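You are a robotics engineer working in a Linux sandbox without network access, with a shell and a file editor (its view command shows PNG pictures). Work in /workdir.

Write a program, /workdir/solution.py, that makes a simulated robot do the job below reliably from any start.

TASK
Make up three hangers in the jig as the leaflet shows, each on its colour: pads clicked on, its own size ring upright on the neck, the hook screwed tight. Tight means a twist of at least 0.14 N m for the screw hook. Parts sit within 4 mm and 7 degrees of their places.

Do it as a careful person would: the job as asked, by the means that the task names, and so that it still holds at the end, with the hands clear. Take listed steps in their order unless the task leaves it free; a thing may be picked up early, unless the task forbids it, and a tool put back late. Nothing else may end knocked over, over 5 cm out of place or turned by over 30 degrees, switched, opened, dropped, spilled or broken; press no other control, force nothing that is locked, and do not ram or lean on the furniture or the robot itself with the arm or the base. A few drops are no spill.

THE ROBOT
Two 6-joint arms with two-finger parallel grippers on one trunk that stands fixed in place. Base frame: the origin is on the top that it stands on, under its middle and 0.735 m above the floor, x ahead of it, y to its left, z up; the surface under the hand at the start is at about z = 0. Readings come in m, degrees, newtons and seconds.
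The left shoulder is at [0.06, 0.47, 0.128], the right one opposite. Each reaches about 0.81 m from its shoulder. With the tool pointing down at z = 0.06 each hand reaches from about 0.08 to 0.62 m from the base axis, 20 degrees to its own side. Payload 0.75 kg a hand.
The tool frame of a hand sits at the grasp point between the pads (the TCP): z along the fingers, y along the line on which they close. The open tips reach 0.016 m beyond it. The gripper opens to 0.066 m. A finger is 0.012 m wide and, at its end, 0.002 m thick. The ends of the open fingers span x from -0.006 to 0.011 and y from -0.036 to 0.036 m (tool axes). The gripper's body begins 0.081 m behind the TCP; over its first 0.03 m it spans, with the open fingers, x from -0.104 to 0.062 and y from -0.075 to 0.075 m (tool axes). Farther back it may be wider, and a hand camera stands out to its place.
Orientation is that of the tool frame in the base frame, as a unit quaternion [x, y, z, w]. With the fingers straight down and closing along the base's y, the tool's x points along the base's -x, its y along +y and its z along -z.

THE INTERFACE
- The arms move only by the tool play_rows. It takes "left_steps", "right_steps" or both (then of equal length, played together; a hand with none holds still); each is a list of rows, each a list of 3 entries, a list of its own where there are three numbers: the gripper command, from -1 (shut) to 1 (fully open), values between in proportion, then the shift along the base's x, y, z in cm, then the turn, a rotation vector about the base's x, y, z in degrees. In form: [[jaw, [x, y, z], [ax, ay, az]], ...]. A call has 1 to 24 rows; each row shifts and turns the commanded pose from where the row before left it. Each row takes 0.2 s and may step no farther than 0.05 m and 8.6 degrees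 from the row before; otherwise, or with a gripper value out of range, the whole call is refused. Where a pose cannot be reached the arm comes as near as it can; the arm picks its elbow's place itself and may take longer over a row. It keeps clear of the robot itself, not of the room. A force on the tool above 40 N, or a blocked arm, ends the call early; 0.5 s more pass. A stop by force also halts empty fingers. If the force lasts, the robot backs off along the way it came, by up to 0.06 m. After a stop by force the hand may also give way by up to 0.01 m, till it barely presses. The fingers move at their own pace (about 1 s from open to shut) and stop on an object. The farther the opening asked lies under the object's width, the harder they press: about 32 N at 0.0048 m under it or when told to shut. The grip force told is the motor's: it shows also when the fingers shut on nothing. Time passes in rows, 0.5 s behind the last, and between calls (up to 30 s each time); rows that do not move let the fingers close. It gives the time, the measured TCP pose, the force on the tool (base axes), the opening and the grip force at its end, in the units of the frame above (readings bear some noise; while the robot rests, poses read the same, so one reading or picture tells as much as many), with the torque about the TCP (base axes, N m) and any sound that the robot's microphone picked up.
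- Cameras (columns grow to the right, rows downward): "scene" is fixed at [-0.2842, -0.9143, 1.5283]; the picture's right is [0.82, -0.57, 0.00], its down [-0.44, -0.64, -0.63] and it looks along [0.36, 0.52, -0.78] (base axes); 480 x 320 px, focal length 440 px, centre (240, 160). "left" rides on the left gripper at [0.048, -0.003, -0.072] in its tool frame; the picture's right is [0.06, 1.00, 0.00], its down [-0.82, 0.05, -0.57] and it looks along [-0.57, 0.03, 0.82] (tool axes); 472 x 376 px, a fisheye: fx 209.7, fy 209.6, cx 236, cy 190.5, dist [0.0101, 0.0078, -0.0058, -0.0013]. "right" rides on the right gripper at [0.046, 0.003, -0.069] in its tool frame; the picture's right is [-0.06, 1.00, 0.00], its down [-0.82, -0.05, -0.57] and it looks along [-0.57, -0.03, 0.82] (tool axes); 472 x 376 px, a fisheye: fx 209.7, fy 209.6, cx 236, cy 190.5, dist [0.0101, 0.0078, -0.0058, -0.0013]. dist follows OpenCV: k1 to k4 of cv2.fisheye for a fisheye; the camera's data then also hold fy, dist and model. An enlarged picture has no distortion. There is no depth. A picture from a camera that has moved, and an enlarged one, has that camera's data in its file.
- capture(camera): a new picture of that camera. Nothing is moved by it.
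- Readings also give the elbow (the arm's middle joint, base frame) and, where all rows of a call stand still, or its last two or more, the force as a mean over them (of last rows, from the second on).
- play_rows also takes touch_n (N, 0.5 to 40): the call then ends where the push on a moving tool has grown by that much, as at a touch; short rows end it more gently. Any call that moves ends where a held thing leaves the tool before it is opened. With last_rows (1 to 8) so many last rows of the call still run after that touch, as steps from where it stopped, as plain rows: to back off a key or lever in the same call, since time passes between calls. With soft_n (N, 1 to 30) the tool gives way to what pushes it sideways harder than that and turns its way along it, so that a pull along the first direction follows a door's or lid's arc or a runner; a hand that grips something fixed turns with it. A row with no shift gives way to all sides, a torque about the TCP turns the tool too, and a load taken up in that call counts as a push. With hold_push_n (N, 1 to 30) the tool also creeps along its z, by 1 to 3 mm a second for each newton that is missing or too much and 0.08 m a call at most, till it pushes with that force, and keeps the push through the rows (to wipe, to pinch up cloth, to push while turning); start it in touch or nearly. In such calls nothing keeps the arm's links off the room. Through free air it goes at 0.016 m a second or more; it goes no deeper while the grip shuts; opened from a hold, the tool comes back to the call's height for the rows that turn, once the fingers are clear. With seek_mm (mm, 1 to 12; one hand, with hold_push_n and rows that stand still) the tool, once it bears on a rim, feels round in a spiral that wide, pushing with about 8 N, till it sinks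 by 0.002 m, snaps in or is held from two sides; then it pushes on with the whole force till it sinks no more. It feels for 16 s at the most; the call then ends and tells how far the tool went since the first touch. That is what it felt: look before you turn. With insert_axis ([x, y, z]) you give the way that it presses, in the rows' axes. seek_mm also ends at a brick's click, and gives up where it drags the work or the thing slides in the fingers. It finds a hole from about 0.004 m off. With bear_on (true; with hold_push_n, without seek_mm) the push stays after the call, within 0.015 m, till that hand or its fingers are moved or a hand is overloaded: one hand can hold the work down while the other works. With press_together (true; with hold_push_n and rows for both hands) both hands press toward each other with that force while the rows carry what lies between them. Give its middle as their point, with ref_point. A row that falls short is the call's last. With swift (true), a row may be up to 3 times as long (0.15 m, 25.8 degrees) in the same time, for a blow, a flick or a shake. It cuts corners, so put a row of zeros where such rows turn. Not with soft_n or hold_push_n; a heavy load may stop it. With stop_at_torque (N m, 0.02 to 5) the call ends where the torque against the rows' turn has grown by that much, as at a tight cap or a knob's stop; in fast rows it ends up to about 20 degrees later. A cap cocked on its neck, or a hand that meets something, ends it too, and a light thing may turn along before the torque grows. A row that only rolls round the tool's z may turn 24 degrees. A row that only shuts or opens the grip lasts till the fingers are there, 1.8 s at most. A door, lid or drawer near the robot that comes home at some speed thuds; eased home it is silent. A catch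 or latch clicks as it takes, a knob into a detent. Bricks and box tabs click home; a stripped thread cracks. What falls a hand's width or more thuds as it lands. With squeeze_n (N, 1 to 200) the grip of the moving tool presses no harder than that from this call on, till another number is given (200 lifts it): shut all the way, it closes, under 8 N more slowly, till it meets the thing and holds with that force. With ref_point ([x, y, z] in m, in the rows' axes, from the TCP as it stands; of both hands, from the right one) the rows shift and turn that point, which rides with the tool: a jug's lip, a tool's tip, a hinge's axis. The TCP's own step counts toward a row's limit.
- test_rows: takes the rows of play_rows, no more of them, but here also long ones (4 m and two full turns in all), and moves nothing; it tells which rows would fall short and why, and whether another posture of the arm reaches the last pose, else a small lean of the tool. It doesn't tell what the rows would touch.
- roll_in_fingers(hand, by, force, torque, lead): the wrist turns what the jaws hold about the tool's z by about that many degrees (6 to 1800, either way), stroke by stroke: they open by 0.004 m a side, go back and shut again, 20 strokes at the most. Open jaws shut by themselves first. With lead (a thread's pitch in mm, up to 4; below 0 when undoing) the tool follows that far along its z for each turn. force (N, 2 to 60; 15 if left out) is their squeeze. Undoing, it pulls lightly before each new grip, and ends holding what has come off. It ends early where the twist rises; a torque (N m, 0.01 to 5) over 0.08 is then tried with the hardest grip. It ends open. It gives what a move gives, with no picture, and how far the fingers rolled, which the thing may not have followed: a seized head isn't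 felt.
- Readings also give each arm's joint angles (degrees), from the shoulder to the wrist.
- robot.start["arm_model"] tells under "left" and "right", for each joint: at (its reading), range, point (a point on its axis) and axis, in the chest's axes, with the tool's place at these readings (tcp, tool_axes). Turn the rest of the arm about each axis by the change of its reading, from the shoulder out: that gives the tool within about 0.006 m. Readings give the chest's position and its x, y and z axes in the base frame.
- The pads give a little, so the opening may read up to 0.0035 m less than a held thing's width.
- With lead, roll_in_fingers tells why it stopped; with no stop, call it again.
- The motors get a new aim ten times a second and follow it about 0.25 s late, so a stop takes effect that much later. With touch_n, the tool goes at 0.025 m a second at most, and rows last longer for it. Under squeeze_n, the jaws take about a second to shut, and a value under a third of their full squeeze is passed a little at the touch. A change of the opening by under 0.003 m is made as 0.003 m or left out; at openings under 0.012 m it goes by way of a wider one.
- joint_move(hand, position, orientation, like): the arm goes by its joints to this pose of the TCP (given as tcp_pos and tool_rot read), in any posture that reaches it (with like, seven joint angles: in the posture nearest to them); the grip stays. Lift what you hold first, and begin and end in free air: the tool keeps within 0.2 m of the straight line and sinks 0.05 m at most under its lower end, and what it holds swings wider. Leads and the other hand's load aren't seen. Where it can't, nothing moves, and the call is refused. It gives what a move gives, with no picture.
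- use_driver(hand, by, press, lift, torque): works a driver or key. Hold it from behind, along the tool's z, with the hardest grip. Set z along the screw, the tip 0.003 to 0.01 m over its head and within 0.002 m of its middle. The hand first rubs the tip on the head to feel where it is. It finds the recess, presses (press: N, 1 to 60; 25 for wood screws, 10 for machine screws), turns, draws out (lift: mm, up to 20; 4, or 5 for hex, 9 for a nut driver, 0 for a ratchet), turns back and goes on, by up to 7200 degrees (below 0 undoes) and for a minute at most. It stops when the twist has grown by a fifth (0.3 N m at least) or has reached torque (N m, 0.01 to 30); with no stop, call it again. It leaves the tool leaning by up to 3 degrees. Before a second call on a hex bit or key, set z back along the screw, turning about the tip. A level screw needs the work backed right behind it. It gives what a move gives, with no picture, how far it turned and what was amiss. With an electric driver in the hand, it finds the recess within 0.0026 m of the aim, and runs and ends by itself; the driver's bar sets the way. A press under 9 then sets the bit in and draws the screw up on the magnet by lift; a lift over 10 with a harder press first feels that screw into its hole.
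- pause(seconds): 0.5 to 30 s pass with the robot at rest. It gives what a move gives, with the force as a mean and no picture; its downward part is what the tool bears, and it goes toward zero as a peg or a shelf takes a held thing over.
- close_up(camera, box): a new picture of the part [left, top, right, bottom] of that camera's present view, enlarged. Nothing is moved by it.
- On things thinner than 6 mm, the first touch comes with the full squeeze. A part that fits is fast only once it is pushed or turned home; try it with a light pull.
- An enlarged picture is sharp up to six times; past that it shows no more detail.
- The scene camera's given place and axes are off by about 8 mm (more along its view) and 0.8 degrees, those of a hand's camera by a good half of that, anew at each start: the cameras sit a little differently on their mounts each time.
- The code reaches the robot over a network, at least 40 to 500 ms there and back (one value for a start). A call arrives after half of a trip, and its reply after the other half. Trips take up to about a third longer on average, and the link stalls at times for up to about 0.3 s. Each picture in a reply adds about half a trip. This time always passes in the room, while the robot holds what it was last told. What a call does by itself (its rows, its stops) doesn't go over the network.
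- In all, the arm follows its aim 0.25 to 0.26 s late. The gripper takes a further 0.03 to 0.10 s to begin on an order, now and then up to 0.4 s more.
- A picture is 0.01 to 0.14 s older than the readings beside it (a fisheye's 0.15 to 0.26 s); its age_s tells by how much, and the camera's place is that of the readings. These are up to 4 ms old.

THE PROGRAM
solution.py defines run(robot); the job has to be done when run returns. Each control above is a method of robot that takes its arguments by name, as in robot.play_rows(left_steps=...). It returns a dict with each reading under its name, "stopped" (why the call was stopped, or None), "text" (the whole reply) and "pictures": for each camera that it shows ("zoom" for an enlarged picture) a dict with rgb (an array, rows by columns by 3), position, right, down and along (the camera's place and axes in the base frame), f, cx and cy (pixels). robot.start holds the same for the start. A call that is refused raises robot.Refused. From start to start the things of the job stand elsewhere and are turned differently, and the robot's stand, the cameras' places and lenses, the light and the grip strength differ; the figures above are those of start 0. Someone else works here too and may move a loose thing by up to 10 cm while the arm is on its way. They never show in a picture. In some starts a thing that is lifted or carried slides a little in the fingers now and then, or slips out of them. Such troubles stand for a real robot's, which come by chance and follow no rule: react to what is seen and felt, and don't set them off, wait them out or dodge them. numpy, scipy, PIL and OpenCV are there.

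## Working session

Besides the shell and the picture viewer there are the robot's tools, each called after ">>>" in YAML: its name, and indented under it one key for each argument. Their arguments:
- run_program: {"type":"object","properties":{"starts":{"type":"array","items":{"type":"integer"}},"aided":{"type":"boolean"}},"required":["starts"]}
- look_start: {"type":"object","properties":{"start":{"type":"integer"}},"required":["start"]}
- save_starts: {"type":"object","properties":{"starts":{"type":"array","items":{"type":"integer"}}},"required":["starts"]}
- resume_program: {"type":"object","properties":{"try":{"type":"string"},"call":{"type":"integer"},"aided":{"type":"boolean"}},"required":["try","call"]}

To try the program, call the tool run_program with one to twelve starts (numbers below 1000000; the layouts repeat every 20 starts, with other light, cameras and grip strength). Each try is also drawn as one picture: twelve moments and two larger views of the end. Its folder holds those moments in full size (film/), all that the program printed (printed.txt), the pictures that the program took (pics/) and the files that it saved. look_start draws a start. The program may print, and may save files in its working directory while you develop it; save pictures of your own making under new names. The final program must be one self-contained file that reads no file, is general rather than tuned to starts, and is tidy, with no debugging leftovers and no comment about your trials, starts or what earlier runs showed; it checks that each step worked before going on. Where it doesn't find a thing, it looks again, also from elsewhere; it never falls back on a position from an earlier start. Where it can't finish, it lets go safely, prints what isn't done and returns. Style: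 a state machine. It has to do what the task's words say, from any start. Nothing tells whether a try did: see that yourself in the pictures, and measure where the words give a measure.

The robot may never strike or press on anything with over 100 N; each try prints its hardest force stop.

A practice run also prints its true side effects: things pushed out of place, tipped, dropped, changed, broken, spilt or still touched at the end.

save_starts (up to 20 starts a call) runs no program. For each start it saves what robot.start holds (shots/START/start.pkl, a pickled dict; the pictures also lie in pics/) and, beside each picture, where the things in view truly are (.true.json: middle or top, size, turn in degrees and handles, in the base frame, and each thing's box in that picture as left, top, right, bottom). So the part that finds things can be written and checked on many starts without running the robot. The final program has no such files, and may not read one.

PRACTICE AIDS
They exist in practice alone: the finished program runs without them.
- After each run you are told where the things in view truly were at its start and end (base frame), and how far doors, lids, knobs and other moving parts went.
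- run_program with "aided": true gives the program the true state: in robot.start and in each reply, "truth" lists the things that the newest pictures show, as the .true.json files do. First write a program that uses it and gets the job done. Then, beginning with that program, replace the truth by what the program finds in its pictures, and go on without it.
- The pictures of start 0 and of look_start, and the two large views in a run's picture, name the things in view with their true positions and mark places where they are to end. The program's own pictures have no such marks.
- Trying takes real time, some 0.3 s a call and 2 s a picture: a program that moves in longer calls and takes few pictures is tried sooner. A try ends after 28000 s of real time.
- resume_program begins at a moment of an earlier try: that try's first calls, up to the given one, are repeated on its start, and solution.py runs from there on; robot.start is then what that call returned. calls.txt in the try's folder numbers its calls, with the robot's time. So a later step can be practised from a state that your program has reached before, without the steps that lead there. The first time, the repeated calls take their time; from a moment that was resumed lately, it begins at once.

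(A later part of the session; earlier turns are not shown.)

```bash
cd /workdir; cat src/k_job.py
```

```text
from j_plan import *  # DEV


# ---------------------------------------------------------------------------------------------
# The job
# ---------------------------------------------------------------------------------------------

NAMES = {YELLOW: "yellow", RED: "red", BLUE: "blue"}
THREAD_DEPTH, THREAD_PITCH = 6 * MM, 1 * MM
TWIST = 0.32
SURVEY_SPOTS = [(0, 330), (0, 200), (-110, -60), (110, -60), (110, -220), (-110, -220), (-110, -380), (110, -380),
                (-170, 90), (120, 90), (-130, 440), (110, 440), (-230, -150), (-200, 260)]

# Heights over a seat, in mm: where the way in starts, where it aims, and under which the part has entered.
ENTRIES = {"hanger": (18, -2.5, 5), "pad": (15, 0.5, 5), "ring": (24, 8.5, 12.5), "hook": (26, 3.5, 9.6)}


class Seat:
    """Where one part belongs. holder is the seat of the hanger that carries it."""

    def __init__(self, name, kind, colour, offset, holder=None):
        self.name, self.kind, self.colour, self.offset = name, kind, colour, offset
        self.holder = holder or self
        self.part = None
        self.fast = self.done = False
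        self.setbacks = self.presses = 0

    @property
    def home(self):
        """Where the seat is meant to be."""
        return self.offset if self.holder is self else self.holder.offset @ self.offset

    @property
    def place(self):
        """Where the seat is, as its hanger stands."""
        return self.offset if self.holder is self else self.holder.part.place @ self.offset

    def misfit(self, place):
        """How far, and by how many degrees, a part at that pose is off the seat."""
        if self.kind in (RING_KIND, HOOK_KIND):
            return norm((place - self.place)[:3, 3]), angle(place[:3, 2], self.place[:3, 2])
        return min((gap(self.place @ twin, place) for twin in self.kind.twins), key=lambda off: off[1])

    def takes(self, place, distance, degrees):
        return np.less(self.misfit(place), (distance, degrees)).all()

    def nearest(self, place):
        """The right pose on the seat that is turned the least from this one."""
        return min(self.place @ self.kind.twins, key=lambda twin: gap(twin, place)[1])

    def perches(self, place):
        """The ways in which a part that was left about there may have come to sit."""
        if self.kind is HOOK_KIND:
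            cocked = [about(put(place, -Z * STUB * MM), turn(turn(Z * way) @ X * 22)) for way in range(0, 360, 60)]
            return ([place @ spin(Z * yaw) for yaw in range(0, 360, 20)]
                    + [tilt @ place @ twin for tilt in cocked for twin in self.kind.twins])
        return [place] + [lifted(place, 5 * MM) @ about(self.kind.middle, turn(way * 16)) for way in (X, -X, Y, -Y)]


def make_seats():
    seats = []
    for colour, k in PATCHES.items():
        name = f"{NAMES[colour]} hanger"
        hanger = Seat(name, HANGER_KIND, colour, pose(np.array([k * PITCH, 0, PLATE_TOP]) * MM, turn(Z * 90)))
        seats += [hanger, Seat(f"ring of the {name}", RING_KIND, colour, pose(Z * COLLAR_TOP * MM), hanger),
                  Seat(f"hook of the {name}", HOOK_KIND, ANY, pose(Z * NECK_TOP * MM), hanger)]
        seats += [Seat(f"{'left' if end > 0 else 'right'} pad of the {name}", PAD_KIND, ANY,
                       pose(np.array([end * PEG_AT, 0, ARM_TOP - CHANNEL_TOP]) * MM), hanger) for end in (-1, 1)]
    return seats


class Job:
    """The state machine. Each state is a method that returns the next one, or raises Trouble."""

    def __init__(self, robot):
        self.link = Link(robot)
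        self.arms = [Arm(self.link, side) for side in SHOULDERS]
        self.seats = make_seats()
        self.scene = self.arm = self.seat = self.move = self.held = self.lost_at = None
        self.troubles = self.inspections = self.surveys = 0

    def run(self, state):
        while state:
            try:
                state = state()
            except Trouble as trouble:
                print(f"{state.__name__}: {trouble}")
                self.troubles += 1
                if self.seat:
                    self.seat.setbacks += 1
                state = None if state == self.finish else self.recover if self.troubles < 40 else self.finish
        undone = [seat.name for seat in self.seats if not seat.done]
        print("Not done: " + ", ".join(undone) if undone else "All three hangers are made up.")

    # Things that several states do

    def room(self, *without):
        """What is in the way, with an allowance for parts that are yet to be found."""
        room = self.scene.room(*without)
        if any(kind is HANGER_KIND for kind, _ in self.scene.missing()):
            room.heights = np.maximum(room.heights, 0.11)
        return room

    def use(self, arm):
        """Parks the arm that is at work, if it is the other one."""
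        if self.arm not in (arm, None):
            self.arm.travel(self.room(), park(self.arm))
        self.arm = arm

    def watch(self, spot, distance, slant=0, side=None):
        """Brings the handier camera to bear on a spot. Tells whether either could be."""
        room = self.room()
        options = [(*arm.viewpoint(room, spot, distance, slant, side), arm) for arm in self.arms]
        cost, joints, arm = min(options, key=lambda option: option[0] + (option[2] is not self.arm))
        if np.isfinite(cost):
            self.use(arm)
            arm.travel(room, joints)
            arm.grip(WIDE)
        return np.isfinite(cost)

    def overview(self):
        return self.arm.overview(self.scene.items())

    def close_view(self, part):
        return self.arm.look(None if part.kind is HANGER_KIND else put(part.place, part.kind.hull))

    def forget(self, part):
        self.scene.parts.remove(part)
        self.lost_at = part.centre
        for seat in self.seats:
            if seat.part is part:
                seat.part, seat.done = None, False

    def loose(self):
        return [part for part in self.scene.parts if not any(seat.part is part for seat in self.seats)]

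    def riders(self, holder):
        return [seat.part for seat in self.seats if seat.holder is holder is not seat and seat.part]

    def place_hanger(self, holder, place):
        motion = place @ inv(holder.part.place)
        for part in [holder.part, *self.riders(holder)]:
            part.place = tidy(motion @ part.place)

    def follow_hanger(self, holder, *views):
        """Fits a hanger in the jig: upright, fallen against a rail, or with an end out. Tells whether it is there."""
        hanger, best = holder.part, None
        snug, slack = np.array([(0.8, 0.5, 0.1, 0.3, 0.05, 0.2), (3, 3, 1, 2, 0.5, 1.5)]) * (MM, MM, MM, 1, 1, 1)
        for way, spread, doubt in ((np.eye(4), snug, 0), *((spin(X * lean), snug, 0.08) for lean in (-7.5, 7.5)),
                                   *((lifted(spin(Y * rise), 6 * MM), slack, 0.2) for rise in (-2.5, 2.5))):
            fit = Fit(views, [(hanger.shape, np.eye(4))], holder.nearest(hanger.place) @ way, spread, (14, 7, 4, 3),
                      self.scene.items(hanger))
            fit.rank = fit.share - doubt
            if best is None or fit.rank > best.rank:
                best = fit
            if best.rank > 0.85:
                break
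        if best.share > 0.5 and best.count > 30:
            self.place_hanger(holder, best.pivot)
            return True
        return False

    def feel_grip(self):
        if abs(self.arm.width - self.move.width) > 4.5 * MM:
            raise Trouble(f"the {self.move.part.kind.name} is not in the fingers")

    def look_in_hand(self):
        """Notes how the part sits in the fingers, between which it may have slid. Returns the view."""
        part = self.move.part
        self.feel_grip()
        part.place = expected = self.arm.tool @ self.held
        view = self.close_view(part)
        axes = view.tool[:3, :3]
        fit = self.scene.match(view, part, [expected], np.array([2, 0.7, 2]) * MM, (3, 5, 3), 3 * MM, axes=axes)
        if fit.score < part.kind.least_share + 0.2:
            slid = [about(put(view.tool, TIP), turn(axes[:, 1] * tilt)) @ expected for tilt in range(-30, 31, 10)]
            wider = self.scene.match(view, part, slid, np.array([5, 1, 5]) * MM, (5, 8, 5), 7 * MM, axes=axes)
            doubt = 0.05 + gap(wider.place, expected)[1] / 300 + 0.1 * (part.kind is HOOK_KIND)
            fit = wider if wider.good and wider.score - doubt > fit.score else fit
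        part.place = fit.place if fit.good else expected
        self.held = inv(view.tool) @ part.place
        return view

    def let_go(self):
        arm = self.arm
        arm.grip(min(arm.width + 0.012, WIDE))
        self.held = None
        arm.slide(backed(arm.tool, APPROACH))

    # States: getting to know the place

    def calibrate(self):
        for arm in self.arms:
            calibrate_camera(arm)
        for arm in self.arms:
            calibrate_joints(arm)
            arm.follow([park(arm)])
        self.scene = Scene(self.arms)
        return self.survey

    def survey(self):
        """Looks over the table, again and again from other places, till no part is missing."""
        spots = [np.array([x, y, BOARD_TOP]) * MM for x, y in SURVEY_SPOTS]
        if self.lost_at is not None:
            self.search_seats()
            spots = sorted([self.lost_at * (X + Y) + Z * BOARD_TOP * MM, *spots],
                           key=lambda spot: norm(spot - self.lost_at))
        self.surveys += 1
        for distance, slant, offset in ((0.28, 0, 0), (0.24, 24, 0.08), (0.3, 30, -0.08)):
            for spot in spots:
                if not self.scene.missing():
                    return self.choose
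                spot = spot + turn(Z * 55 * self.surveys) @ X * offset
                on_jig = self.lost_at is not None and abs(spot[1]) < 0.25
                if self.watch(spot, distance, slant):
                    self.scene.search(self.arm, spot, (14 * MM, 42 * MM) if on_jig else (14 * MM,))
        return self.choose

    def search_seats(self):
        """A part that was lost near its seat may have come to rest on it."""
        for seat in self.seats:
            if (seat.holder is not seat and seat.holder.part and not seat.part
                    and self.scene.lacks(seat.kind, seat.colour) and norm(seat.place[:3, 3] - self.lost_at) < 0.07
                    and self.watch(put(seat.place, seat.kind.middle), 0.22, 36)):
                self.follow_hanger(seat.holder, self.overview())
                places = [place for height in (3, 15) for place in seat.perches(lifted(seat.place, height * MM))]
                part = self.scene.examine(self.arm, seat.kind, seat.colour, places)
                if part and part.top_known and seat.takes(part.place, 9 * MM, 10):
                    seat.part, seat.fast = part, seat.kind is RING_KIND

    def make_room(self):
        """Moves aside the small parts that would be hard to get at once the jig is full."""
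        full = Room([(seat.kind.shapes[seat.colour], seat.home) for seat in self.seats], self.scene.ground)
        for part in self.loose():
            if part.chances_to_shift and (ease(self.arms, full, part)
                                          > ease(self.arms, self.scene.room(part), part) + 2 * REGRIP):
                part.chances_to_shift -= 1
                self.move = plan_move(self.arms, self.scene, [part])
                if self.move:
                    return self.approach
            part.chances_to_shift = 0
        return self.choose

    def read_ring(self):
        """Reads the lettering of a ring, which tells its top from its bottom."""
        ring = self.move.part
        standing = abs(ring.place[2, 2]) > 0.6
        for side in (None, 0, 120, 240, 60, 180, 300):
            if self.watch(ring.centre, 0.18, 48 if standing else 0 if side is None else 24, side):
                self.overview()
                view = self.close_view(ring)
                if not self.scene.match(view, ring, [ring.place], 3 * MM, 8, 5 * MM, True).good:
                    self.forget(ring)
                    return self.survey
                self.scene.read_top(view, ring)
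                if ring.top_known:
                    return self.choose
        ring.top_known = True
        return self.choose

    def choose(self):
        """Takes the next step of the leaflet: hangers, then pads, then rings, then hooks."""
        if any(part.chances_to_shift for part in self.loose()):
            return self.make_room
        seats = [seat for seat in self.seats
                 if not seat.done and seat.setbacks < 8 and (seat.holder is seat or seat.holder.part)]
        if not seats:
            return self.inspect
        self.seat = seat = min(seats, key=lambda seat: (KINDS.index(seat.kind), -round(seat.place[1, 3], 1),
                                                        -seat.place[0, 3]))
        if seat.part:
            return self.check
        parts = [part for part in self.loose() if part.kind is seat.kind and part.colour == seat.colour]
        if not parts:
            seat.setbacks += 3
            return self.survey
        goals = seat.place[None]
        if seat.kind is HOOK_KIND:
            yaws = range(0, 180, 180 if seat.setbacks < 3 else 15)
            goals = np.array([lifted(seat.place, THREAD_DEPTH) @ spin(Z * yaw) for yaw in yaws])
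        self.move = plan_move(self.arms, self.scene, parts, goals) or self.clearing(parts)
        seat.setbacks += 0.5
        return self.approach if self.move.part.top_known else self.read_ring

    def clearing(self, parts):
        """A move that takes a loose part away from those that cannot be got at."""
        for other in self.loose():
            if other not in parts and min(norm(other.centre - part.centre) for part in parts) < 0.09:
                move = plan_move(self.arms, self.scene, [other])
                if move:
                    return move
        self.forget(parts[0])
        raise Trouble(f"there is no way to fetch the {self.seat.name}")

    # States: fetching a part

    def approach(self):
        move, part, arm = self.move, self.move.part, self.move.arm
        self.use(arm)
        arm.opening = min(move.width + 0.014, WIDE)
        arm.travel(self.room(), arm.kinematics.joints(backed(part.place @ move.grip, APPROACH + 5 * MM)))
        expected, view = part.place, self.overview()
        view = view if part.kind is HANGER_KIND else self.close_view(part)
        places = [expected]
        if part.kind is PAD_KIND:
            places.append(expected @ about(part.kind.middle, turn(X * 180)))
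        if not self.scene.match(view, part, places, 3 * MM, 6, 5 * MM, True).good:
            self.forget(part)
            return self.survey
        room, tool = self.scene.room(part), lifted(part.place @ move.grip, 1.5 * MM)
        if gap(expected, part.place)[0] > 8 * MM or np.isinf(strain(arm, room, tool, move.width)):
            return self.choose
        if not room.admits(tool, arm.opening, 2 * MM, 0):
            arm.grip(move.width + 7 * MM)
        return self.grasp

    def grasp(self):
        move, part, arm = self.move, self.move.part, self.arm
        move.origin, tool = part.place, part.place @ move.grip
        if not (arm.slide(backed(tool, 0.012)) and arm.slide(tool, 0.004)):
            raise Trouble("the fingers ran into something")
        arm.pinch()
        self.feel_grip()
        held = inv(arm.tool) @ part.place
        self.held = pose(-Y * (held @ move.grip)[1, 3]) @ held
        arm.slide(lifted(arm.tool, APPROACH))
        self.look_in_hand()
        return self.carry

    def carry(self):
        """Brings the part over its goal, and looks at both."""
        move, part, arm = self.move, self.move.part, self.arm
        room = self.scene.room(part)
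        goals = move.goal @ part.kind.twins
        costs = strain(arm, room, lifted(goals, 3 * MM) @ inv(self.held), move.width)
        if np.isinf(costs.min()):
            raise Trouble("the grip does not suit the goal")
        move.goal = goals[np.argmin(costs)]
        arm.travel(room, arm.kinematics.joints(lifted(move.goal, 0.03) @ inv(self.held)),
                   put(self.held, part.kind.points))
        return self.insert if move.final else self.put_down

    def put_down(self):
        part, goal, arm = self.move.part, self.move.goal, self.arm
        self.look_in_hand()
        tool = goal @ inv(self.held)
        arm.slide(lifted(tool, 0.012))
        arm.slide(lifted(tool, -1 * MM), 0.004)
        self.feel_grip()
        part.place = part.kind.settled(goal, self.scene.ground) if aslant(goal) else goal
        self.let_go()
        return self.choose

    # States: fitting it

    def sight_seat(self):
        """Looks at the seat and at the part in the hand. Returns the tool pose that joins them."""
        seat, part = self.seat, self.move.part
        part.place = self.arm.tool @ self.held
        view = self.overview()
        close = self.look_in_hand()
        if seat.holder is not seat:
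            self.follow_hanger(seat.holder, view, close)
        yaw = heading((inv(seat.place) @ self.move.goal)[:3, 0])
        return seat.place @ spin(Z * yaw) @ inv(self.held)

    def insert(self):
        """Dips the part towards its seat, each time a little elsewhere, till it enters."""
        seat, part, arm = self.seat, self.move.part, self.arm
        start, aim, entered = np.multiply(ENTRIES[part.kind.name], MM)
        self.link.sounds.clear()
        blocked = 0
        for attempt in range(24):
            home, axis = self.sight_seat(), seat.place[:3, 2]
            offset = turn(Z * 137.5 * attempt) @ X * 0.55 * MM * math.sqrt(max(attempt - 1, 0))
            hover = pose(offset + axis * start) @ home
            arm.slide(hover)
            if self.height_over_seat() > start + 4 * MM:
                blocked += 1
            else:
                arm.slide(pose(offset + axis * aim - arm.drift(hover)) @ home, 0.004)
                if self.link.heard("snap") or self.has_sunk_to(entered):
                    break
            arm.slide(pose(axis * (start + 8 * MM)) @ home)
            arm.anchor()
            if blocked > 2 + attempt / 2:
                raise Trouble(f"something is in the way of the {seat.name}")
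        else:
            raise Trouble(f"the {part.kind.name} does not enter")
        if part.kind is RING_KIND:
            arm.slide(pose(axis * 1.5 * MM) @ home, 0.004)
        elif part.kind is PAD_KIND:
            arm.shift(-axis * 5 * MM)
            arm.play([arm.neutral])
        yaw = heading((inv(seat.place) @ part.place)[:3, 0])
        part.place = seat.place @ pose(Z * THREAD_DEPTH * (part.kind is HOOK_KIND), turn(Z * yaw))
        seat.part, seat.fast = part, part.kind in (HANGER_KIND, RING_KIND) or self.link.heard("snap")
        self.let_go()
        return self.check

    def height_over_seat(self):
        self.feel_grip()
        return put(inv(self.seat.place) @ self.arm.tool, self.held[:3, 3])[2]

    def has_sunk_to(self, height):
        """Whether the hand is low enough, and the part has not just slid or tipped between the fingers."""
        if self.height_over_seat() > height:
            return False
        self.look_in_hand()
        part = self.move.part
        return self.height_over_seat() < height and self.seat.takes(part.place, 2 * height, part.kind.slack + 4)

    def sight_part(self):
        """Finds the part on its seat, from where the arm is or else from other places."""
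        seat, part = self.seat, self.seat.part
        for side in (None, 180, 120, 240, 0):
            if side is not None and not self.watch(part.centre, 0.22, 48 if part.kind is HOOK_KIND else 24, side):
                continue
            view = self.overview()
            if part.kind is HANGER_KIND:
                if self.follow_hanger(seat, view):
                    return True
                continue
            self.follow_hanger(seat.holder, view)
            view = self.close_view(part)
            if self.scene.match(view, part, seat.perches(part.place), 2 * MM, (2, 2, 8), 5 * MM).good:
                return True
        return False

    def check(self):
        """Sees how the part sits, and what is left to do about it."""
        seat, part = self.seat, self.seat.part
        seen = self.sight_part() and seat.misfit(part.place)[0] < (16 if part.kind is HOOK_KIND else 10) * MM
        if not (seen or seat.fast and part.kind in (PAD_KIND, HOOK_KIND)):
            self.forget(part)
            raise Trouble(f"the {seat.name} is not where it was put")
        if not seat.holder.takes(seat.holder.part.place, 3.5 * MM, 3.5) and seat.setbacks < 6:
            return self.straighten
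        if not seat.fast and part.kind is HOOK_KIND and seat.takes(part.place, 10 * MM, 10):
            return self.screw
        if not seat.takes(part.place, 3.5 * MM + MM * (not seat.fast), part.kind.slack):
            distance, degrees = seat.misfit(part.place)
            if part.kind is RING_KIND or not seat.fast:
                seat.part = None
            raise Trouble(f"the {seat.name} is off by {distance / MM:.1f} mm and {degrees:.0f} degrees")
        if not seat.fast:
            return self.press
        seat.done = True
        return self.choose

    def press(self):
        """Presses a pad home with the shut fingertips."""
        seat, pad = self.seat, self.seat.part
        room = self.room()
        top = put(seat.place, Z * (PAD_TOP + 5) * MM)
        tools = np.array([pose(top, pointing(yaw, lean)) @ pose(-TIP)
                          for yaw in range(0, 360, 15) for lean in (0, 8, 16, 24)])
        tools = lifted(tools, 4 * MM)
        costs = np.array([strain(arm, room, tools, 0) + (arm is not self.arm) for arm in self.arms])
        costs += np.array([np.abs(arm.kinematics.joints(tools) - arm.joints).max(1) / 300 for arm in self.arms])
        if np.isinf(costs.min()):
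            raise Trouble("the pad is out of reach")
        arm, tool = np.unravel_index(np.argmin(costs), costs.shape)
        arm, tool = self.arms[arm], tools[tool]
        self.use(arm)
        arm.travel(room, arm.kinematics.joints(lifted(tool, 0.025)))
        arm.grip(0.003)
        arm.slide(tool, 0.006)
        self.link.sounds.clear()
        idle = arm.reading("ft_force")[2]
        for _ in range(20):
            if not arm.shift(-Z * 6 * MM) or self.link.heard("snap"):
                break
            push, astray = arm.reading("ft_force")[2] - idle, put(arm.tool, TIP) - top
            if push > 36 or push > 15 and (astray[2] > 3 * MM or norm(astray[:2]) > 9 * MM):
                break
        seat.fast = self.link.heard("snap")
        arm.slide(lifted(tool, 0.035))
        arm.grip(0.045)
        if not seat.fast:
            seat.presses += 1
            if seat.presses % 2 == 0:
                seat.part = None
            raise Trouble("the pad did not click")
        pad.place = seat.nearest(pad.place)
        return self.check

    def screw(self):
        """Turns a hook by its loop, half a turn at a time, till the twist has risen."""
        seat, hook = self.seat, self.seat.part
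        room = self.scene.room(hook)
        arm = min(self.arms, key=lambda arm: crown(arm, room, hook)[0] + 8 * (arm is not self.arm))
        self.use(arm)
        arm.opening = 0.025
        yaw, height = heading((inv(seat.place) @ hook.place)[:3, 0]), put(inv(seat.place), hook.place[:3, 3])[2]
        for stroke in range(17):
            hook.place = seat.place @ pose(Z * max(height, 0), turn(Z * yaw))
            if seat.fast:
                self.watch(hook.centre, 0.22, 48, heading(hook.place[:3, 1] * -np.sign(hook.place[0, 1])))
                return self.check
            tool = crown(arm, room, hook)[1]
            if tool is None:
                raise Trouble("the hook is out of reach")
            if stroke == 0:
                arm.travel(self.room(), arm.kinematics.joints(lifted(tool, 0.03)))
                self.follow_hanger(seat.holder, self.overview())
            arm.follow([arm.kinematics.joints(lifted(tool, 0.025))])
            arm.slide(tool, 0.006)
            arm.grip(0.005)
            before = arm.joints[5]
            seat.fast = arm.twist(min(188, JOINT_HIGH[5] - before), TWIST)
            turned = arm.joints[5] - before - 8
            across = heading(inv(seat.place)[:3, :3] @ arm.tool[:3, 1]) + 90 + 5
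            turned -= wrap(across - (yaw - turned), 180)
            yaw, height = yaw - turned, height - THREAD_PITCH * turned / 360
            arm.grip(0.025)
            arm.slide(lifted(arm.tool, 0.025))
            arm.anchor()
        raise Trouble("the hook does not get tight")

    def straighten(self):
        """Takes a hanger that is askew in the jig by its arch, and sets it right."""
        holder = self.seat.holder
        hanger, room = holder.part, self.scene.room(holder.part)
        self.seat.setbacks += 1
        upright = holder.nearest(hanger.place)
        tools = np.array([upright, hanger.place])[:, None] @ STEADYING_GRIPS
        costs = np.array([strain(arm, room, tools, 0.012).sum(0) + (arm is not self.arm) for arm in self.arms])
        costs += 50 * np.abs(STEADYING_GRIPS[:, 0, 3])
        if np.isinf(costs.min()):
            raise Trouble("the hanger cannot be got at")
        arm, grip = np.unravel_index(np.argmin(costs), costs.shape)
        arm, grip = self.arms[arm], STEADYING_GRIPS[grip]
        self.use(arm)
        arm.opening = 0.03
        arm.travel(self.room(), arm.kinematics.joints(backed(hanger.place @ grip, APPROACH)))
        self.follow_hanger(holder, self.overview())
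        arm.slide(blend(hanger.place, upright, 0.5) @ grip, 0.006)
        arm.pinch()
        arm.slide(lifted(upright @ grip, hanger.place[2, 3] - upright[2, 3]), 0.002)
        arm.slide(lifted(upright @ grip, -2 * MM), 0.002)
        self.place_hanger(holder, upright)
        self.let_go()
        return self.check

    # States: mishaps, and the end

    def recover(self):
        """Frees the hand. What it holds is set down; what it has lost is looked for."""
        if self.scene is None:
            return self.calibrate if self.troubles < 3 else self.finish
        arm = self.arm
        if arm is None:
            return self.choose
        if self.held is not None and abs(arm.width - self.move.width) < 4.5 * MM:
            return self.unload
        if self.held is not None:
            self.move.part.place = arm.tool @ self.held
            self.forget(self.move.part)
            self.held = None
        arm.grip(min(max(arm.opening, arm.width + 0.012), WIDE))
        arm.withdraw(self.room())
        return self.survey if self.scene.missing() and self.lost_at is not None else self.choose

    def unload(self):
        """Finds the part in the hand a place to rest; failing that, lowers it where it is."""
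        move, part, arm = self.move, self.move.part, self.arm
        room = self.scene.room(part)
        arm.withdraw(room)
        rests = np.array([*rest_places(room, self.scene.ground, part.kind, len(REST_SPOTS)), move.origin])
        costs = strain(arm, room, lifted(rests[:, None] @ part.kind.twins, 3 * MM) @ inv(self.held), move.width)
        costs[-1] += 2 * REGRIP
        if np.isfinite(costs).any() and move.unloadings < 2:
            move.unloadings += 1
            move.goal, move.final = rests[np.argmin(costs.min(1))], False
            return self.carry
        self.lay_down()
        self.forget(part)
        return self.survey

    def lay_down(self):
        arm, part = self.arm, self.move.part
        drop = self.scene.room(part).headroom(arm.tool, put(self.held, part.kind.points), 0)
        arm.follow(arm.line(arm.tool, lifted(arm.tool, -float(drop))), touch_n=12)
        part.place = arm.tool @ self.held
        self.let_go()

    def inspect(self):
        """Makes sure that no hanger has been left leaning."""
        self.inspections += 1
        holders = [seat for seat in self.seats if seat.holder is seat and seat.done]
        for holder in holders * (self.inspections < 4):
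            if self.watch(put(holder.place, Z * 0.03), 0.3) and self.follow_hanger(holder, self.overview()):
                holder.done = holder.takes(holder.part.place, 3.5 * MM, 3.5)
        return self.finish if all(holder.done for holder in holders) else self.choose

    def finish(self):
        if self.held is not None:
            self.lay_down()
        if self.arm:
            self.arm.withdraw(self.room())
            self.use(None)


def run(robot):
    job = Job(robot)
    job.run(job.calibrate)
```

```bash
cd /workdir; cat src/f_arm.py src/h_kinds.py
```

```text
from e_kinematics import *  # DEV


# ---------------------------------------------------------------------------------------------
# One arm: moving, gripping and looking
# ---------------------------------------------------------------------------------------------

WIDE = 0.066
JOINT = np.eye(6)
CHANCE = np.random.default_rng(0)


def sag(joints):
    """By how many degrees the joints would hang under their aims if they had no friction."""
    return np.array([0, 2.35 * norm(links(joints)[1][:2]), 0.45, 0, 0.1, 0])


def stiction(joints):
    """How many degrees an aim has to lead before its joint follows."""
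    return np.array([0.08, 1.65 * norm(links(joints)[1][:2]), 0.42, 0.12, 0.25, 0.18])


class Trouble(Exception):
    """A step did not go as planned."""


class Link:
    """Passes calls on to the robot, and keeps its newest readings and what it has heard."""

    def __init__(self, robot):
        self.robot = robot
        self.readings = robot.start
        self.sounds = []

    def call(self, control, **arguments):
        try:
            reply = getattr(self.robot, control)(**arguments)
        except self.robot.Refused as refusal:
            raise Trouble(f"{control} was refused: {refusal}") from None
        if "time" in reply:
            self.readings = reply
            self.sounds += [line for line in reply["text"].splitlines() if line.startswith("heard")]
        return reply

    def heard(self, sound):
        return any(sound in line for line in self.sounds)


class Arm:
    def __init__(self, link, side):
        self.link, self.side = link, side
        self.signs = np.array([-1, 1, 1, -1, 1, -1]) if side == "left" else np.ones(6)
        self.kinematics = Kinematics(pose(SHOULDERS[side]))
        self.lens = View(link.readings["pictures"][side])
        self.mount = inv(self.read_pose()) @ self.lens.frame
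        self.aim = self.neutral
        self.opening = WIDE
        self.view = None

    def reading(self, name):
        return self.link.readings[f"{self.side}_{name}"]

    def read_pose(self):
        return pose(self.reading("tcp_pos"), Rotation.from_quat(self.reading("tool_rot")).as_matrix())

    @property
    def joints(self):
        """The joint readings, made finer by the reading of the tool's pose."""
        joints = np.delete(self.reading("joint angles"), 2) * self.signs
        tool = links(joints)[2]
        weights = np.array([1e4] * 3 + [1e3] * 3)
        slopes = 100 * differences(tool, links(joints + np.eye(6) / 100)[2]) * weights
        miss = differences(tool, pose(-SHOULDERS[self.side]) @ self.read_pose()) * weights
        return joints + np.linalg.solve(slopes @ slopes.T + np.eye(6) * 1100, slopes @ miss)

    @property
    def neutral(self):
        """The aim under which no joint tends to move."""
        joints = self.joints
        return joints - sag(joints)

    @property
    def tool(self):
        return self.kinematics.tool(self.joints)

    @property
    def width(self):
        return self.reading("grip_width")

    # Moving

    def anchor(self):
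        """In free air, gives the robot its aim outright, since stops, pushes and long ways shift the aim."""
        aim = self.neutral
        told = links(aim)[2]
        with contextlib.suppress(Trouble):
            self.link.call("joint_move", hand=self.side, position=(told[:3, 3] + SHOULDERS[self.side]).tolist(),
                           orientation=Rotation.from_matrix(told[:3, :3]).as_quat().tolist(),
                           like=np.insert(aim * self.signs, 2, 0).tolist())
            self.aim = aim

    def play(self, aims, **options):
        """Plays one row for each aim. Tells whether they all ran."""
        jaw = float(np.clip(2 * self.opening / WIDE - 1, -1, 1))
        for first in range(0, len(aims), 24):
            batch = np.array([self.aim, *aims[first:first + 24]])
            told = links(batch)[2]
            rows = [[jaw, (100 * (b - a)[:3, 3]).tolist(), turn_of(b[:3, :3] @ a[:3, :3].T).tolist()]
                    for a, b in zip(told, told[1:])]
            reply = self.link.call("play_rows", **{f"{self.side}_steps": rows}, **options)
            self.aim = batch[-1]
            if reply["stopped"] or "out of reach" in reply["text"]:
                self.aim = self.neutral
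                return False
        return True

    def aims_along(self, path, stride):
        """Aims that draw the joints along a path in spite of their sag and friction."""
        aims, before = [], self.joints
        pull = (self.aim - self.neutral) / stiction(before)
        for joints in path:
            change = joints - before
            pull = pull + (np.sign(change) - pull) * np.clip((np.abs(change) - 0.02) / 0.08, 0, 1)
            last, before = (aims or [self.aim])[-1], joints
            for count in itertools.count(1):
                steps = np.linspace(last, joints - sag(joints) + pull * stiction(joints), count + 1)
                told = links(steps)[2]
                moves = differences(told[:-1], told[1:])
                if (np.linalg.norm(moves[:, :3], axis=1).max() < stride
                        and np.linalg.norm(moves[:, 3:], axis=1).max() < math.radians(8.3)):
                    break
            aims += list(steps[1:])
        return aims

    def follow(self, path, stride=0.04, rest=1, **options):
        """Moves through joint angles. Tells whether it ran to the end."""
        aims = self.aims_along(path, stride)
        return self.play(aims + aims[-1:] * rest, **options)

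    def line(self, start, goal, step=0.012):
        distance, degrees = gap(start, goal)
        count = max(1, math.ceil(distance / step), math.ceil(degrees / 6))
        return self.kinematics.joints(np.array([blend(start, goal, k / count) for k in range(1, count + 1)]))

    def slide(self, goal, step=0.012, **options):
        """Moves the tool along a straight line. Tells whether it ran to the end."""
        path = self.line(self.tool, goal, step)
        if leeway(path).min() < min(-4, leeway(self.joints) - 1):
            raise Trouble("the way is out of reach")
        return self.follow(path, **options)

    def drift(self, goal):
        """How far to the side the tool is apt to stray on its way down from a goal that it has just slid to."""
        outward = unit((goal - self.kinematics.shoulder)[:3, 3] * (X + Y))
        return 0.6 * (self.tool - goal)[:3, 3] * (X + Y) + 0.5 * MM * outward

    def shift(self, way, **options):
        """Moves the aim by a vector of the world, leaving the joints to trail as they do."""
        told = links(self.aim)[2]
        way = self.kinematics.shoulder[:3, :3].T @ way
        count = math.ceil(norm(way) / (4 * MM))
        return self.play([solve(pose(way * k / count) @ told) for k in range(1, count + 1)], **options)

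    def clear(self, room, joints, opening, margin, under=None, load=None, girth=0.04):
        """Which postures are in range and keep the arm, the hand and its load off things."""
        elbow, wrist, _ = links(joints + np.degrees(self.kinematics.values[6:12]))
        tools = self.kinematics.tool(joints)
        crook = hinge(2, joints[..., 0]) @ hinge(1, joints[..., 1]) @ (UPPER_ARM * Z)
        limb = np.stack([crook] + [elbow + share * (wrist - elbow) for share in (0, 0.4, 0.6, 0.8, 1)], -2)
        limb = np.concatenate([put(self.kinematics.shoulder, limb),
                               (tools[..., :3, 3] - 0.16 * tools[..., :3, 2])[..., None, :]], -2)
        clear = (limb[..., 2] - room.level(limb, girth)).min(-1) > girth
        clear &= room.admits(tools, opening, margin, under)
        return clear if load is None else clear & (room.headroom(tools, load, margin) > margin)

    def route(self, room, start, goal, load=None):
        """A clear path between two postures, by way of raised or random ones where need be."""
        opening, ends = max(self.opening, self.width), np.array([start, goal])
        tools = self.kinematics.tool(ends)
        astray = ends.mean(0) + CHANCE.uniform(-1, 1, (120, 6)) * (np.ptp(ends, axis=0) / 2 + (15, 30, 30, 15, 25, 0))
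        stops = np.vstack([*(self.kinematics.joints(lifted(tools, rise)) for rise in (0.02, 0.05, 0.1, 0.16)),
                           *(ends - JOINT[1] * up for up in (5, 12, 22, 38)),
                           astray[(leeway(astray) > 8) & self.clear(room, astray, opening, 0.05, 0.1)][:30]])
        stops = np.vstack([ends, stops[leeway(stops) > min(leeway(ends).min(), 0)]])

        def passable(a, b, margin, girth):
            path = np.linspace(stops[a], stops[b], 2 + int(np.abs(stops[b] - stops[a]).max() / 1.5))
            way = np.min(np.linalg.norm(self.kinematics.tool(path)[:, None, :3, 3] - tools[:, :3, 3], axis=2)
                         + np.abs(path[:, None] - ends).max(2) * MM, axis=1)
            midway, throughout = path[way > max(2.5 * margin, 0.008)], path[way > 0.008]
            return (self.clear(room, midway, opening, margin, None, load, girth).all()
                    and self.clear(room, throughout, opening, min(margin, 0.003), None, load, 0.65 * girth).all())

        for margin, girth in ((0.035, 0.04), (0.02, 0.04), (0.008, 0.04), (0.003, 0.03), (0, 0.02)):
            lengths, passed = np.linalg.norm(stops[:, None] - stops, axis=2) + 15, set()
            while True:
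                onward, nodes = dijkstra(lengths, indices=1, return_predecessors=True)[1], [0]
                if onward[0] < 0:
                    break
                while nodes[-1] != 1:
                    nodes.append(onward[nodes[-1]])
                for a, b in set(zip(nodes, nodes[1:])) - passed:
                    if not passable(a, b, margin, girth):
                        lengths[a, b] = lengths[b, a] = np.inf
                        break
                    passed.add((a, b))
                else:
                    return stops[nodes[1:]]
        return None

    def travel(self, room, goal, load=None):
        self.anchor()
        path = self.route(room, self.joints, goal, load)
        if path is None:
            raise Trouble("there is no clear way")
        if not self.follow(path, rest=2):
            raise Trouble("the arm was stopped on its way")
        self.anchor()

    def grip(self, opening, **options):
        self.opening = opening
        self.play([self.aim] * 2, **options)
        return self.width

    def pinch(self):
        """Shuts the fingers on a thing, and keeps them centred at full squeeze."""
        self.grip(max(self.grip(0) - 5.2 * MM, 0))

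    def twist(self, degrees, torque):
        """Rolls the tool clockwise by up to so many degrees. Tells whether it met that torque."""
        def bearing():
            return -np.dot(self.reading("wrist_torque"), self.read_pose()[:3, 2])

        end, slowly = self.joints[5] + degrees, False
        for _ in range(40):
            left = (JOINT_HIGH[5] + 4 if slowly else end) - self.joints[5]
            if left < 4 or bearing() >= torque:
                break
            if slowly:
                self.play([self.aim + JOINT[5] * 4])
            else:
                rolls = np.linspace(0, left, math.ceil(left / 20) + 1)[1:, None]
                self.play(list(self.aim + JOINT[5] * rolls), stop_at_torque=0.15)
                slowly = "torque" in (self.link.readings["stopped"] or "")
        met = bearing() >= torque
        if slowly:
            self.play([self.aim - JOINT[5] * 6])
        return met

    def withdraw(self, room):
        """Draws the hand back and up, if it is among things."""
        for _ in range(3):
            path = self.line(self.tool, lifted(backed(self.tool, 0.015), 0.015))
            if room.admits(self.tool, max(self.opening, self.width), 0.02) or leeway(path).min() < -4:
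                break
            self.follow(path)

    # Looking

    def look(self, points=None, least=60):
        """A picture, enlarged round the points if there are any."""
        if points is None:
            picture = self.link.call("capture", camera=self.side)["pictures"][self.side]
        else:
            lens = self.lens
            lens.frame = self.tool @ self.mount
            pixels = lens.pixels(points)
            half = min(max(np.ptp(pixels, axis=0).max() / 2 + 8, least / 2), 140)
            middle = np.clip((pixels.min(0) + pixels.max(0)) / 2, half, [lens.width - half, lens.height - half])
            box = [int(value) for value in (*(middle - half), *(middle + half))]
            picture = self.link.call("close_up", camera=self.side, box=box)["pictures"]["zoom"]
        view = View(picture)
        view.joints = self.joints
        view.fingers = fingers_at(self.width)
        self.pose_view(view)
        self.view = view if points is None else self.view
        return view

    def viewpoint(self, room, spot, distance, slant=0, side=None):
        """The cost and the posture of a clear view of a spot, at a slant from above and from that side."""
        ways = np.array([(tilt, yaw, roll) for tilt in range(max(slant - 24, 0), slant + 25, 12)
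                         for yaw in range(0, 360, 30 if tilt else 360) for roll in range(0, 360, 20)])
        cameras = np.tile(pose(spot), (len(ways), 1, 1))
        cameras[:, :3, :3] = hinge(2, ways[:, 1]) @ hinge(1, ways[:, 0]) @ hinge(2, ways[:, 2]) @ DOWNWARD
        joints = self.kinematics.joints(cameras @ pose(-Z * distance) @ spin(X * -22) @ inv(self.mount))
        costs = np.abs(ways[:, 0] - slant) / 10 + np.abs(joints - self.joints).max(1) / 150
        costs += 3 / (1 + leeway(joints).clip(0) / 2) + (0 if side is None else np.abs(wrap(ways[:, 1] - side)) / 30)
        costs[(leeway(joints) < 2) | ~self.clear(room, joints, WIDE, 0.02)] = np.inf
        return costs.min(), joints[np.argmin(costs)]

    def pose_view(self, view):
        """Sets a view where the newest knowledge of the arm has it."""
        view.tool = self.kinematics.tool(view.joints)
        view.frame = view.tool @ self.mount
        view.screens = [(shape, inv(self.mount) @ place, 1.5 * MM) for shape, place in view.fingers]

    def find_mount(self):
        """Fits the fingers in the hand's own pictures, which tells how the camera sits on the hand."""
        views = []
        for opening in (0.02, 0.043, WIDE):
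            self.grip(opening)
            whole = self.link.call("capture", camera=self.side)["pictures"][self.side]
            middle = self.link.call("close_up", camera=self.side, box=[126, 100, 346, 320])["pictures"]["zoom"]
            for picture in (whole, middle):
                views.append(View(picture))
                views[-1].frame, views[-1].fingers = self.mount, fingers_at(self.width)
        pivot = pose(self.mount[:3, 3])
        options = dict(parts=lambda view: [(shape, inv(pivot) @ place) for shape, place in view.fingers],
                       spread=np.array([0.004] * 3 + [0.4] * 3), only=lambda points: points[:, 2] > -0.0285, pitch=4)
        rough = Fit(views[::2], pivot=pivot, reaches=(28, 16, 8, 4), **options)
        fit = Fit(views, pivot=rough.pivot, reaches=(6, 4, 3), **options)
        if fit.share > 0.6:
            self.mount = pivot @ inv(fit.pivot) @ self.mount
        return fit.share > 0.6

    def take_bearings(self, view, others=(), guesses=(np.eye(4),), least=0.6):
        """Fits the bench in a view, and learns from that where the tool is."""
        spread = np.minimum(self.kinematics.spread(view.joints), [0.008] * 3 + [3] * 3)
        blur = 3 * (spread[:3].max() / 0.25 + math.radians(spread[3:].max())) * view.focal[0]
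        reaches = [reach for reach in (25, 12) if reach < 2 * blur] + [5, 3]
        best = None
        for guess in guesses:
            tool = view.tool @ guess
            view.frame = tool @ self.mount
            fit = Fit([view], [(BENCH, inv(tool))], tool, 3 * spread, reaches, others)
            if best is None or fit.share > best[0].share:
                best = fit, tidy(inv(fit.motion) @ tool)
            if fit.share > 0.75:
                break
        fit, tool = best
        found = fit.share > least and fit.count > 60 and gap(tool, view.tool)[0] < 4.5 * norm(spread[:3])
        if found:
            self.kinematics.learn(view.joints, tool, fit.doubt)
        self.pose_view(view)
        return found

    def overview(self, others):
        """A whole picture, set right by the bench in it even if the bench has shifted."""
        view, known = self.look(), self.kinematics
        if not self.take_bearings(view, others):
            self.kinematics = known.loosened()
            if not self.take_bearings(view, others, least=0.72):
                self.kinematics = known
                self.pose_view(view)
        return view
from g_setup import *  # DEV


# ---------------------------------------------------------------------------------------------
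# Kinds of parts: how they can lie, and how they can be held
# ---------------------------------------------------------------------------------------------

TIP = np.array([3.5, 0, 16]) * MM
TIPPINGS = [np.array([turn((a * step, b * step, 0)) for a in range(-2, 3) for b in range(-2, 3)])
            for step in (3, 3, 3, 3, 3, 3, 1, 0.5)]


def pinches(point, closing, leans, width, cost=0.0, depth=0.0, along=-Z):
    """Grips that close along a line through a point, the fingers leaning about that line.

    The fingertips go past the point by depth. Each grip is (tool pose, width, cost).
    """
    grips = []
    for side, lean in itertools.product((1, -1), leans):
        fingers = turn(closing * lean) @ along
        rotation = np.column_stack([np.cross(side * closing, fingers), side * closing, fingers])
        grips.append((pose(np.multiply(point, MM) - rotation @ (TIP - Z * depth * MM), rotation), width * MM, cost))
    return grips


class Kind:
    """What parts of one sort have in common.

    rests lists how such a part can lie on a level top, as rotation vectors; the first two are steady.
    twins are the turns about its own z that leave it as good as it was; alike tells what they make of each grip.
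    least_share is how much of its outline a picture has to show where it is thought to be.
    slack is by how many degrees it may seem askew on its seat; the tilt of a ring shows poorly.
    """

    def __init__(self, name, shapes, count, least_share, weight_at, rests, twins, grips):
        self.name, self.shapes, self.count, self.least_share = name, shapes, count, least_share
        self.slack = 15 if name == "ring" else 6.5
        self.middle = Z * weight_at * MM
        self.twins = np.array([spin(Z * yaw) for yaw in twins])
        self.grips, self.widths, self.costs = map(np.array, zip(*grips))
        flat = self.grips.reshape(-1, 16)
        self.alike = np.array([cKDTree(flat).query((twin @ self.grips).reshape(-1, 16))[1] for twin in self.twins])
        shape = next(iter(shapes.values()))
        self.hull = Lump(np.vstack([lump.points for lump in shape.lumps])).points
        points = np.vstack([self.hull, shape.samples[:, :3]])
        self.points = points[np.unique(np.floor(points / (3 * MM)), axis=0, return_index=True)[1]]
        self.rests = [self.laid(turn(vector), np.zeros(3)) for vector in rests]

    def laid(self, rotation, spot):
        """The pose, so turned, that has its middle over a spot and its lowest point at that height."""
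        return pose(spot - rotation @ self.middle * (X + Y) - Z * (self.hull @ rotation[2]).min(), rotation)

    def settled(self, place, room):
        """The pose into which the part tips from this one, on what stands below."""
        centre, rotation = put(place, self.middle), place[:3, :3]
        for tilts in TIPPINGS:
            spokes = (self.points - self.middle) @ np.swapaxes(tilts @ rotation, 1, 2)
            heights = (room.level(spokes + centre) - spokes[..., 2]).max(1)
            best = np.argmin(heights - 10 * MM * tilts[:, 2, 2])
            rotation = tilts[best] @ rotation
        return pose((*centre[:2], heights[best]), rotation) @ pose(-self.middle)


HANGER_KIND = Kind(
    "hanger", HANGERS, 3, 0.55, 33, [(0, 0, 0), (84, 0, 0)], (0, 180),
    [*pinches((27, 0, 51), Y, range(-20, 41, 10), 11.7), *pinches((-27, 0, 51), Y, range(-40, 21, 10), 11.7),
     *pinches((0, 0, 81), X, (*range(-75, -29, 15), *range(30, 76, 15)), 14.9, 4, depth=3)])
PAD_KIND = Kind(
    "pad", {ANY: PAD}, 6, 0.56, 10, [(0, 0, 0), (180, 0, 0), (90, 0, 0), (0, 90, 0)], (0, 180),
    [*pinches((0, 0, 4.5), Y, range(-50, 51, 10), 33.6), *pinches((0, 0, 8), Y, range(-50, 51, 10), 33.6, 1),
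     *pinches((0, 0, 7), Y, (*range(-180, -59, 15), *range(60, 180, 15)), 33.6, 2, depth=2),
     *pinches((0, 0, 10), X, range(-180, 180, 15), 45, 3, depth=3)])
RING_KIND = Kind(
    "ring", RINGS, 3, 0.55, RING_TOP / 2, [(0, 0, 0), (90, 0, 0)], range(0, 360, 15),
    [grip for yaw in range(0, 180, 15) for grip in
     pinches((0, 0, RING_TOP / 2), turn(Z * yaw) @ Y, range(-180, 180, 15), 27, depth=2.5)])
HOOK_KIND = Kind(
    "hook", {ANY: HOOK}, 3, 0.39, 24, [(99, 0, 0), (-99, 0, 0)], (0, 180),
    [*(grip for yaw in range(-30, 31, 10) for grip in pinches(
        (0, 0, 1.5), turn(Z * yaw) @ X, (*range(-135, -44, 10), *range(45, 136, 10)), 20, abs(yaw) / 20, depth=3)),
     *pinches((0, 0, 15), X, (*range(-115, -44, 10), *range(45, 116, 10)), 2 * WIRE, 4, depth=3),
     *(grip for radial in hinge(1, -np.arange(-10, 191, 20)) @ X for grip in pinches(
         LOOP_RADIUS * radial + LOOP_AT * Z, radial, (*range(-130, -49, 10), *range(50, 131, 10)), 2 * WIRE, 5,
         depth=1.2, along=-np.cross(radial, Y)))])
STEADYING_GRIPS = np.array([grip for end, (x, z) in itertools.product((1, -1), ((27, 51), (60, 27)))
                            for grip, _, _ in pinches((end * x, 0, z), Y, range(-40, 41, 10), 11.7)])
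KINDS = (HANGER_KIND, PAD_KIND, RING_KIND, HOOK_KIND)


class Part:
    def __init__(self, kind, colour, place):
        self.kind, self.colour, self.place = kind, colour, place
        self.shape = kind.shapes[colour]
        self.top_known = kind is not RING_KIND
        self.chances_to_shift = 0 if kind is HANGER_KIND else 2

    @property
    def centre(self):
        return put(self.place, self.kind.middle)
```

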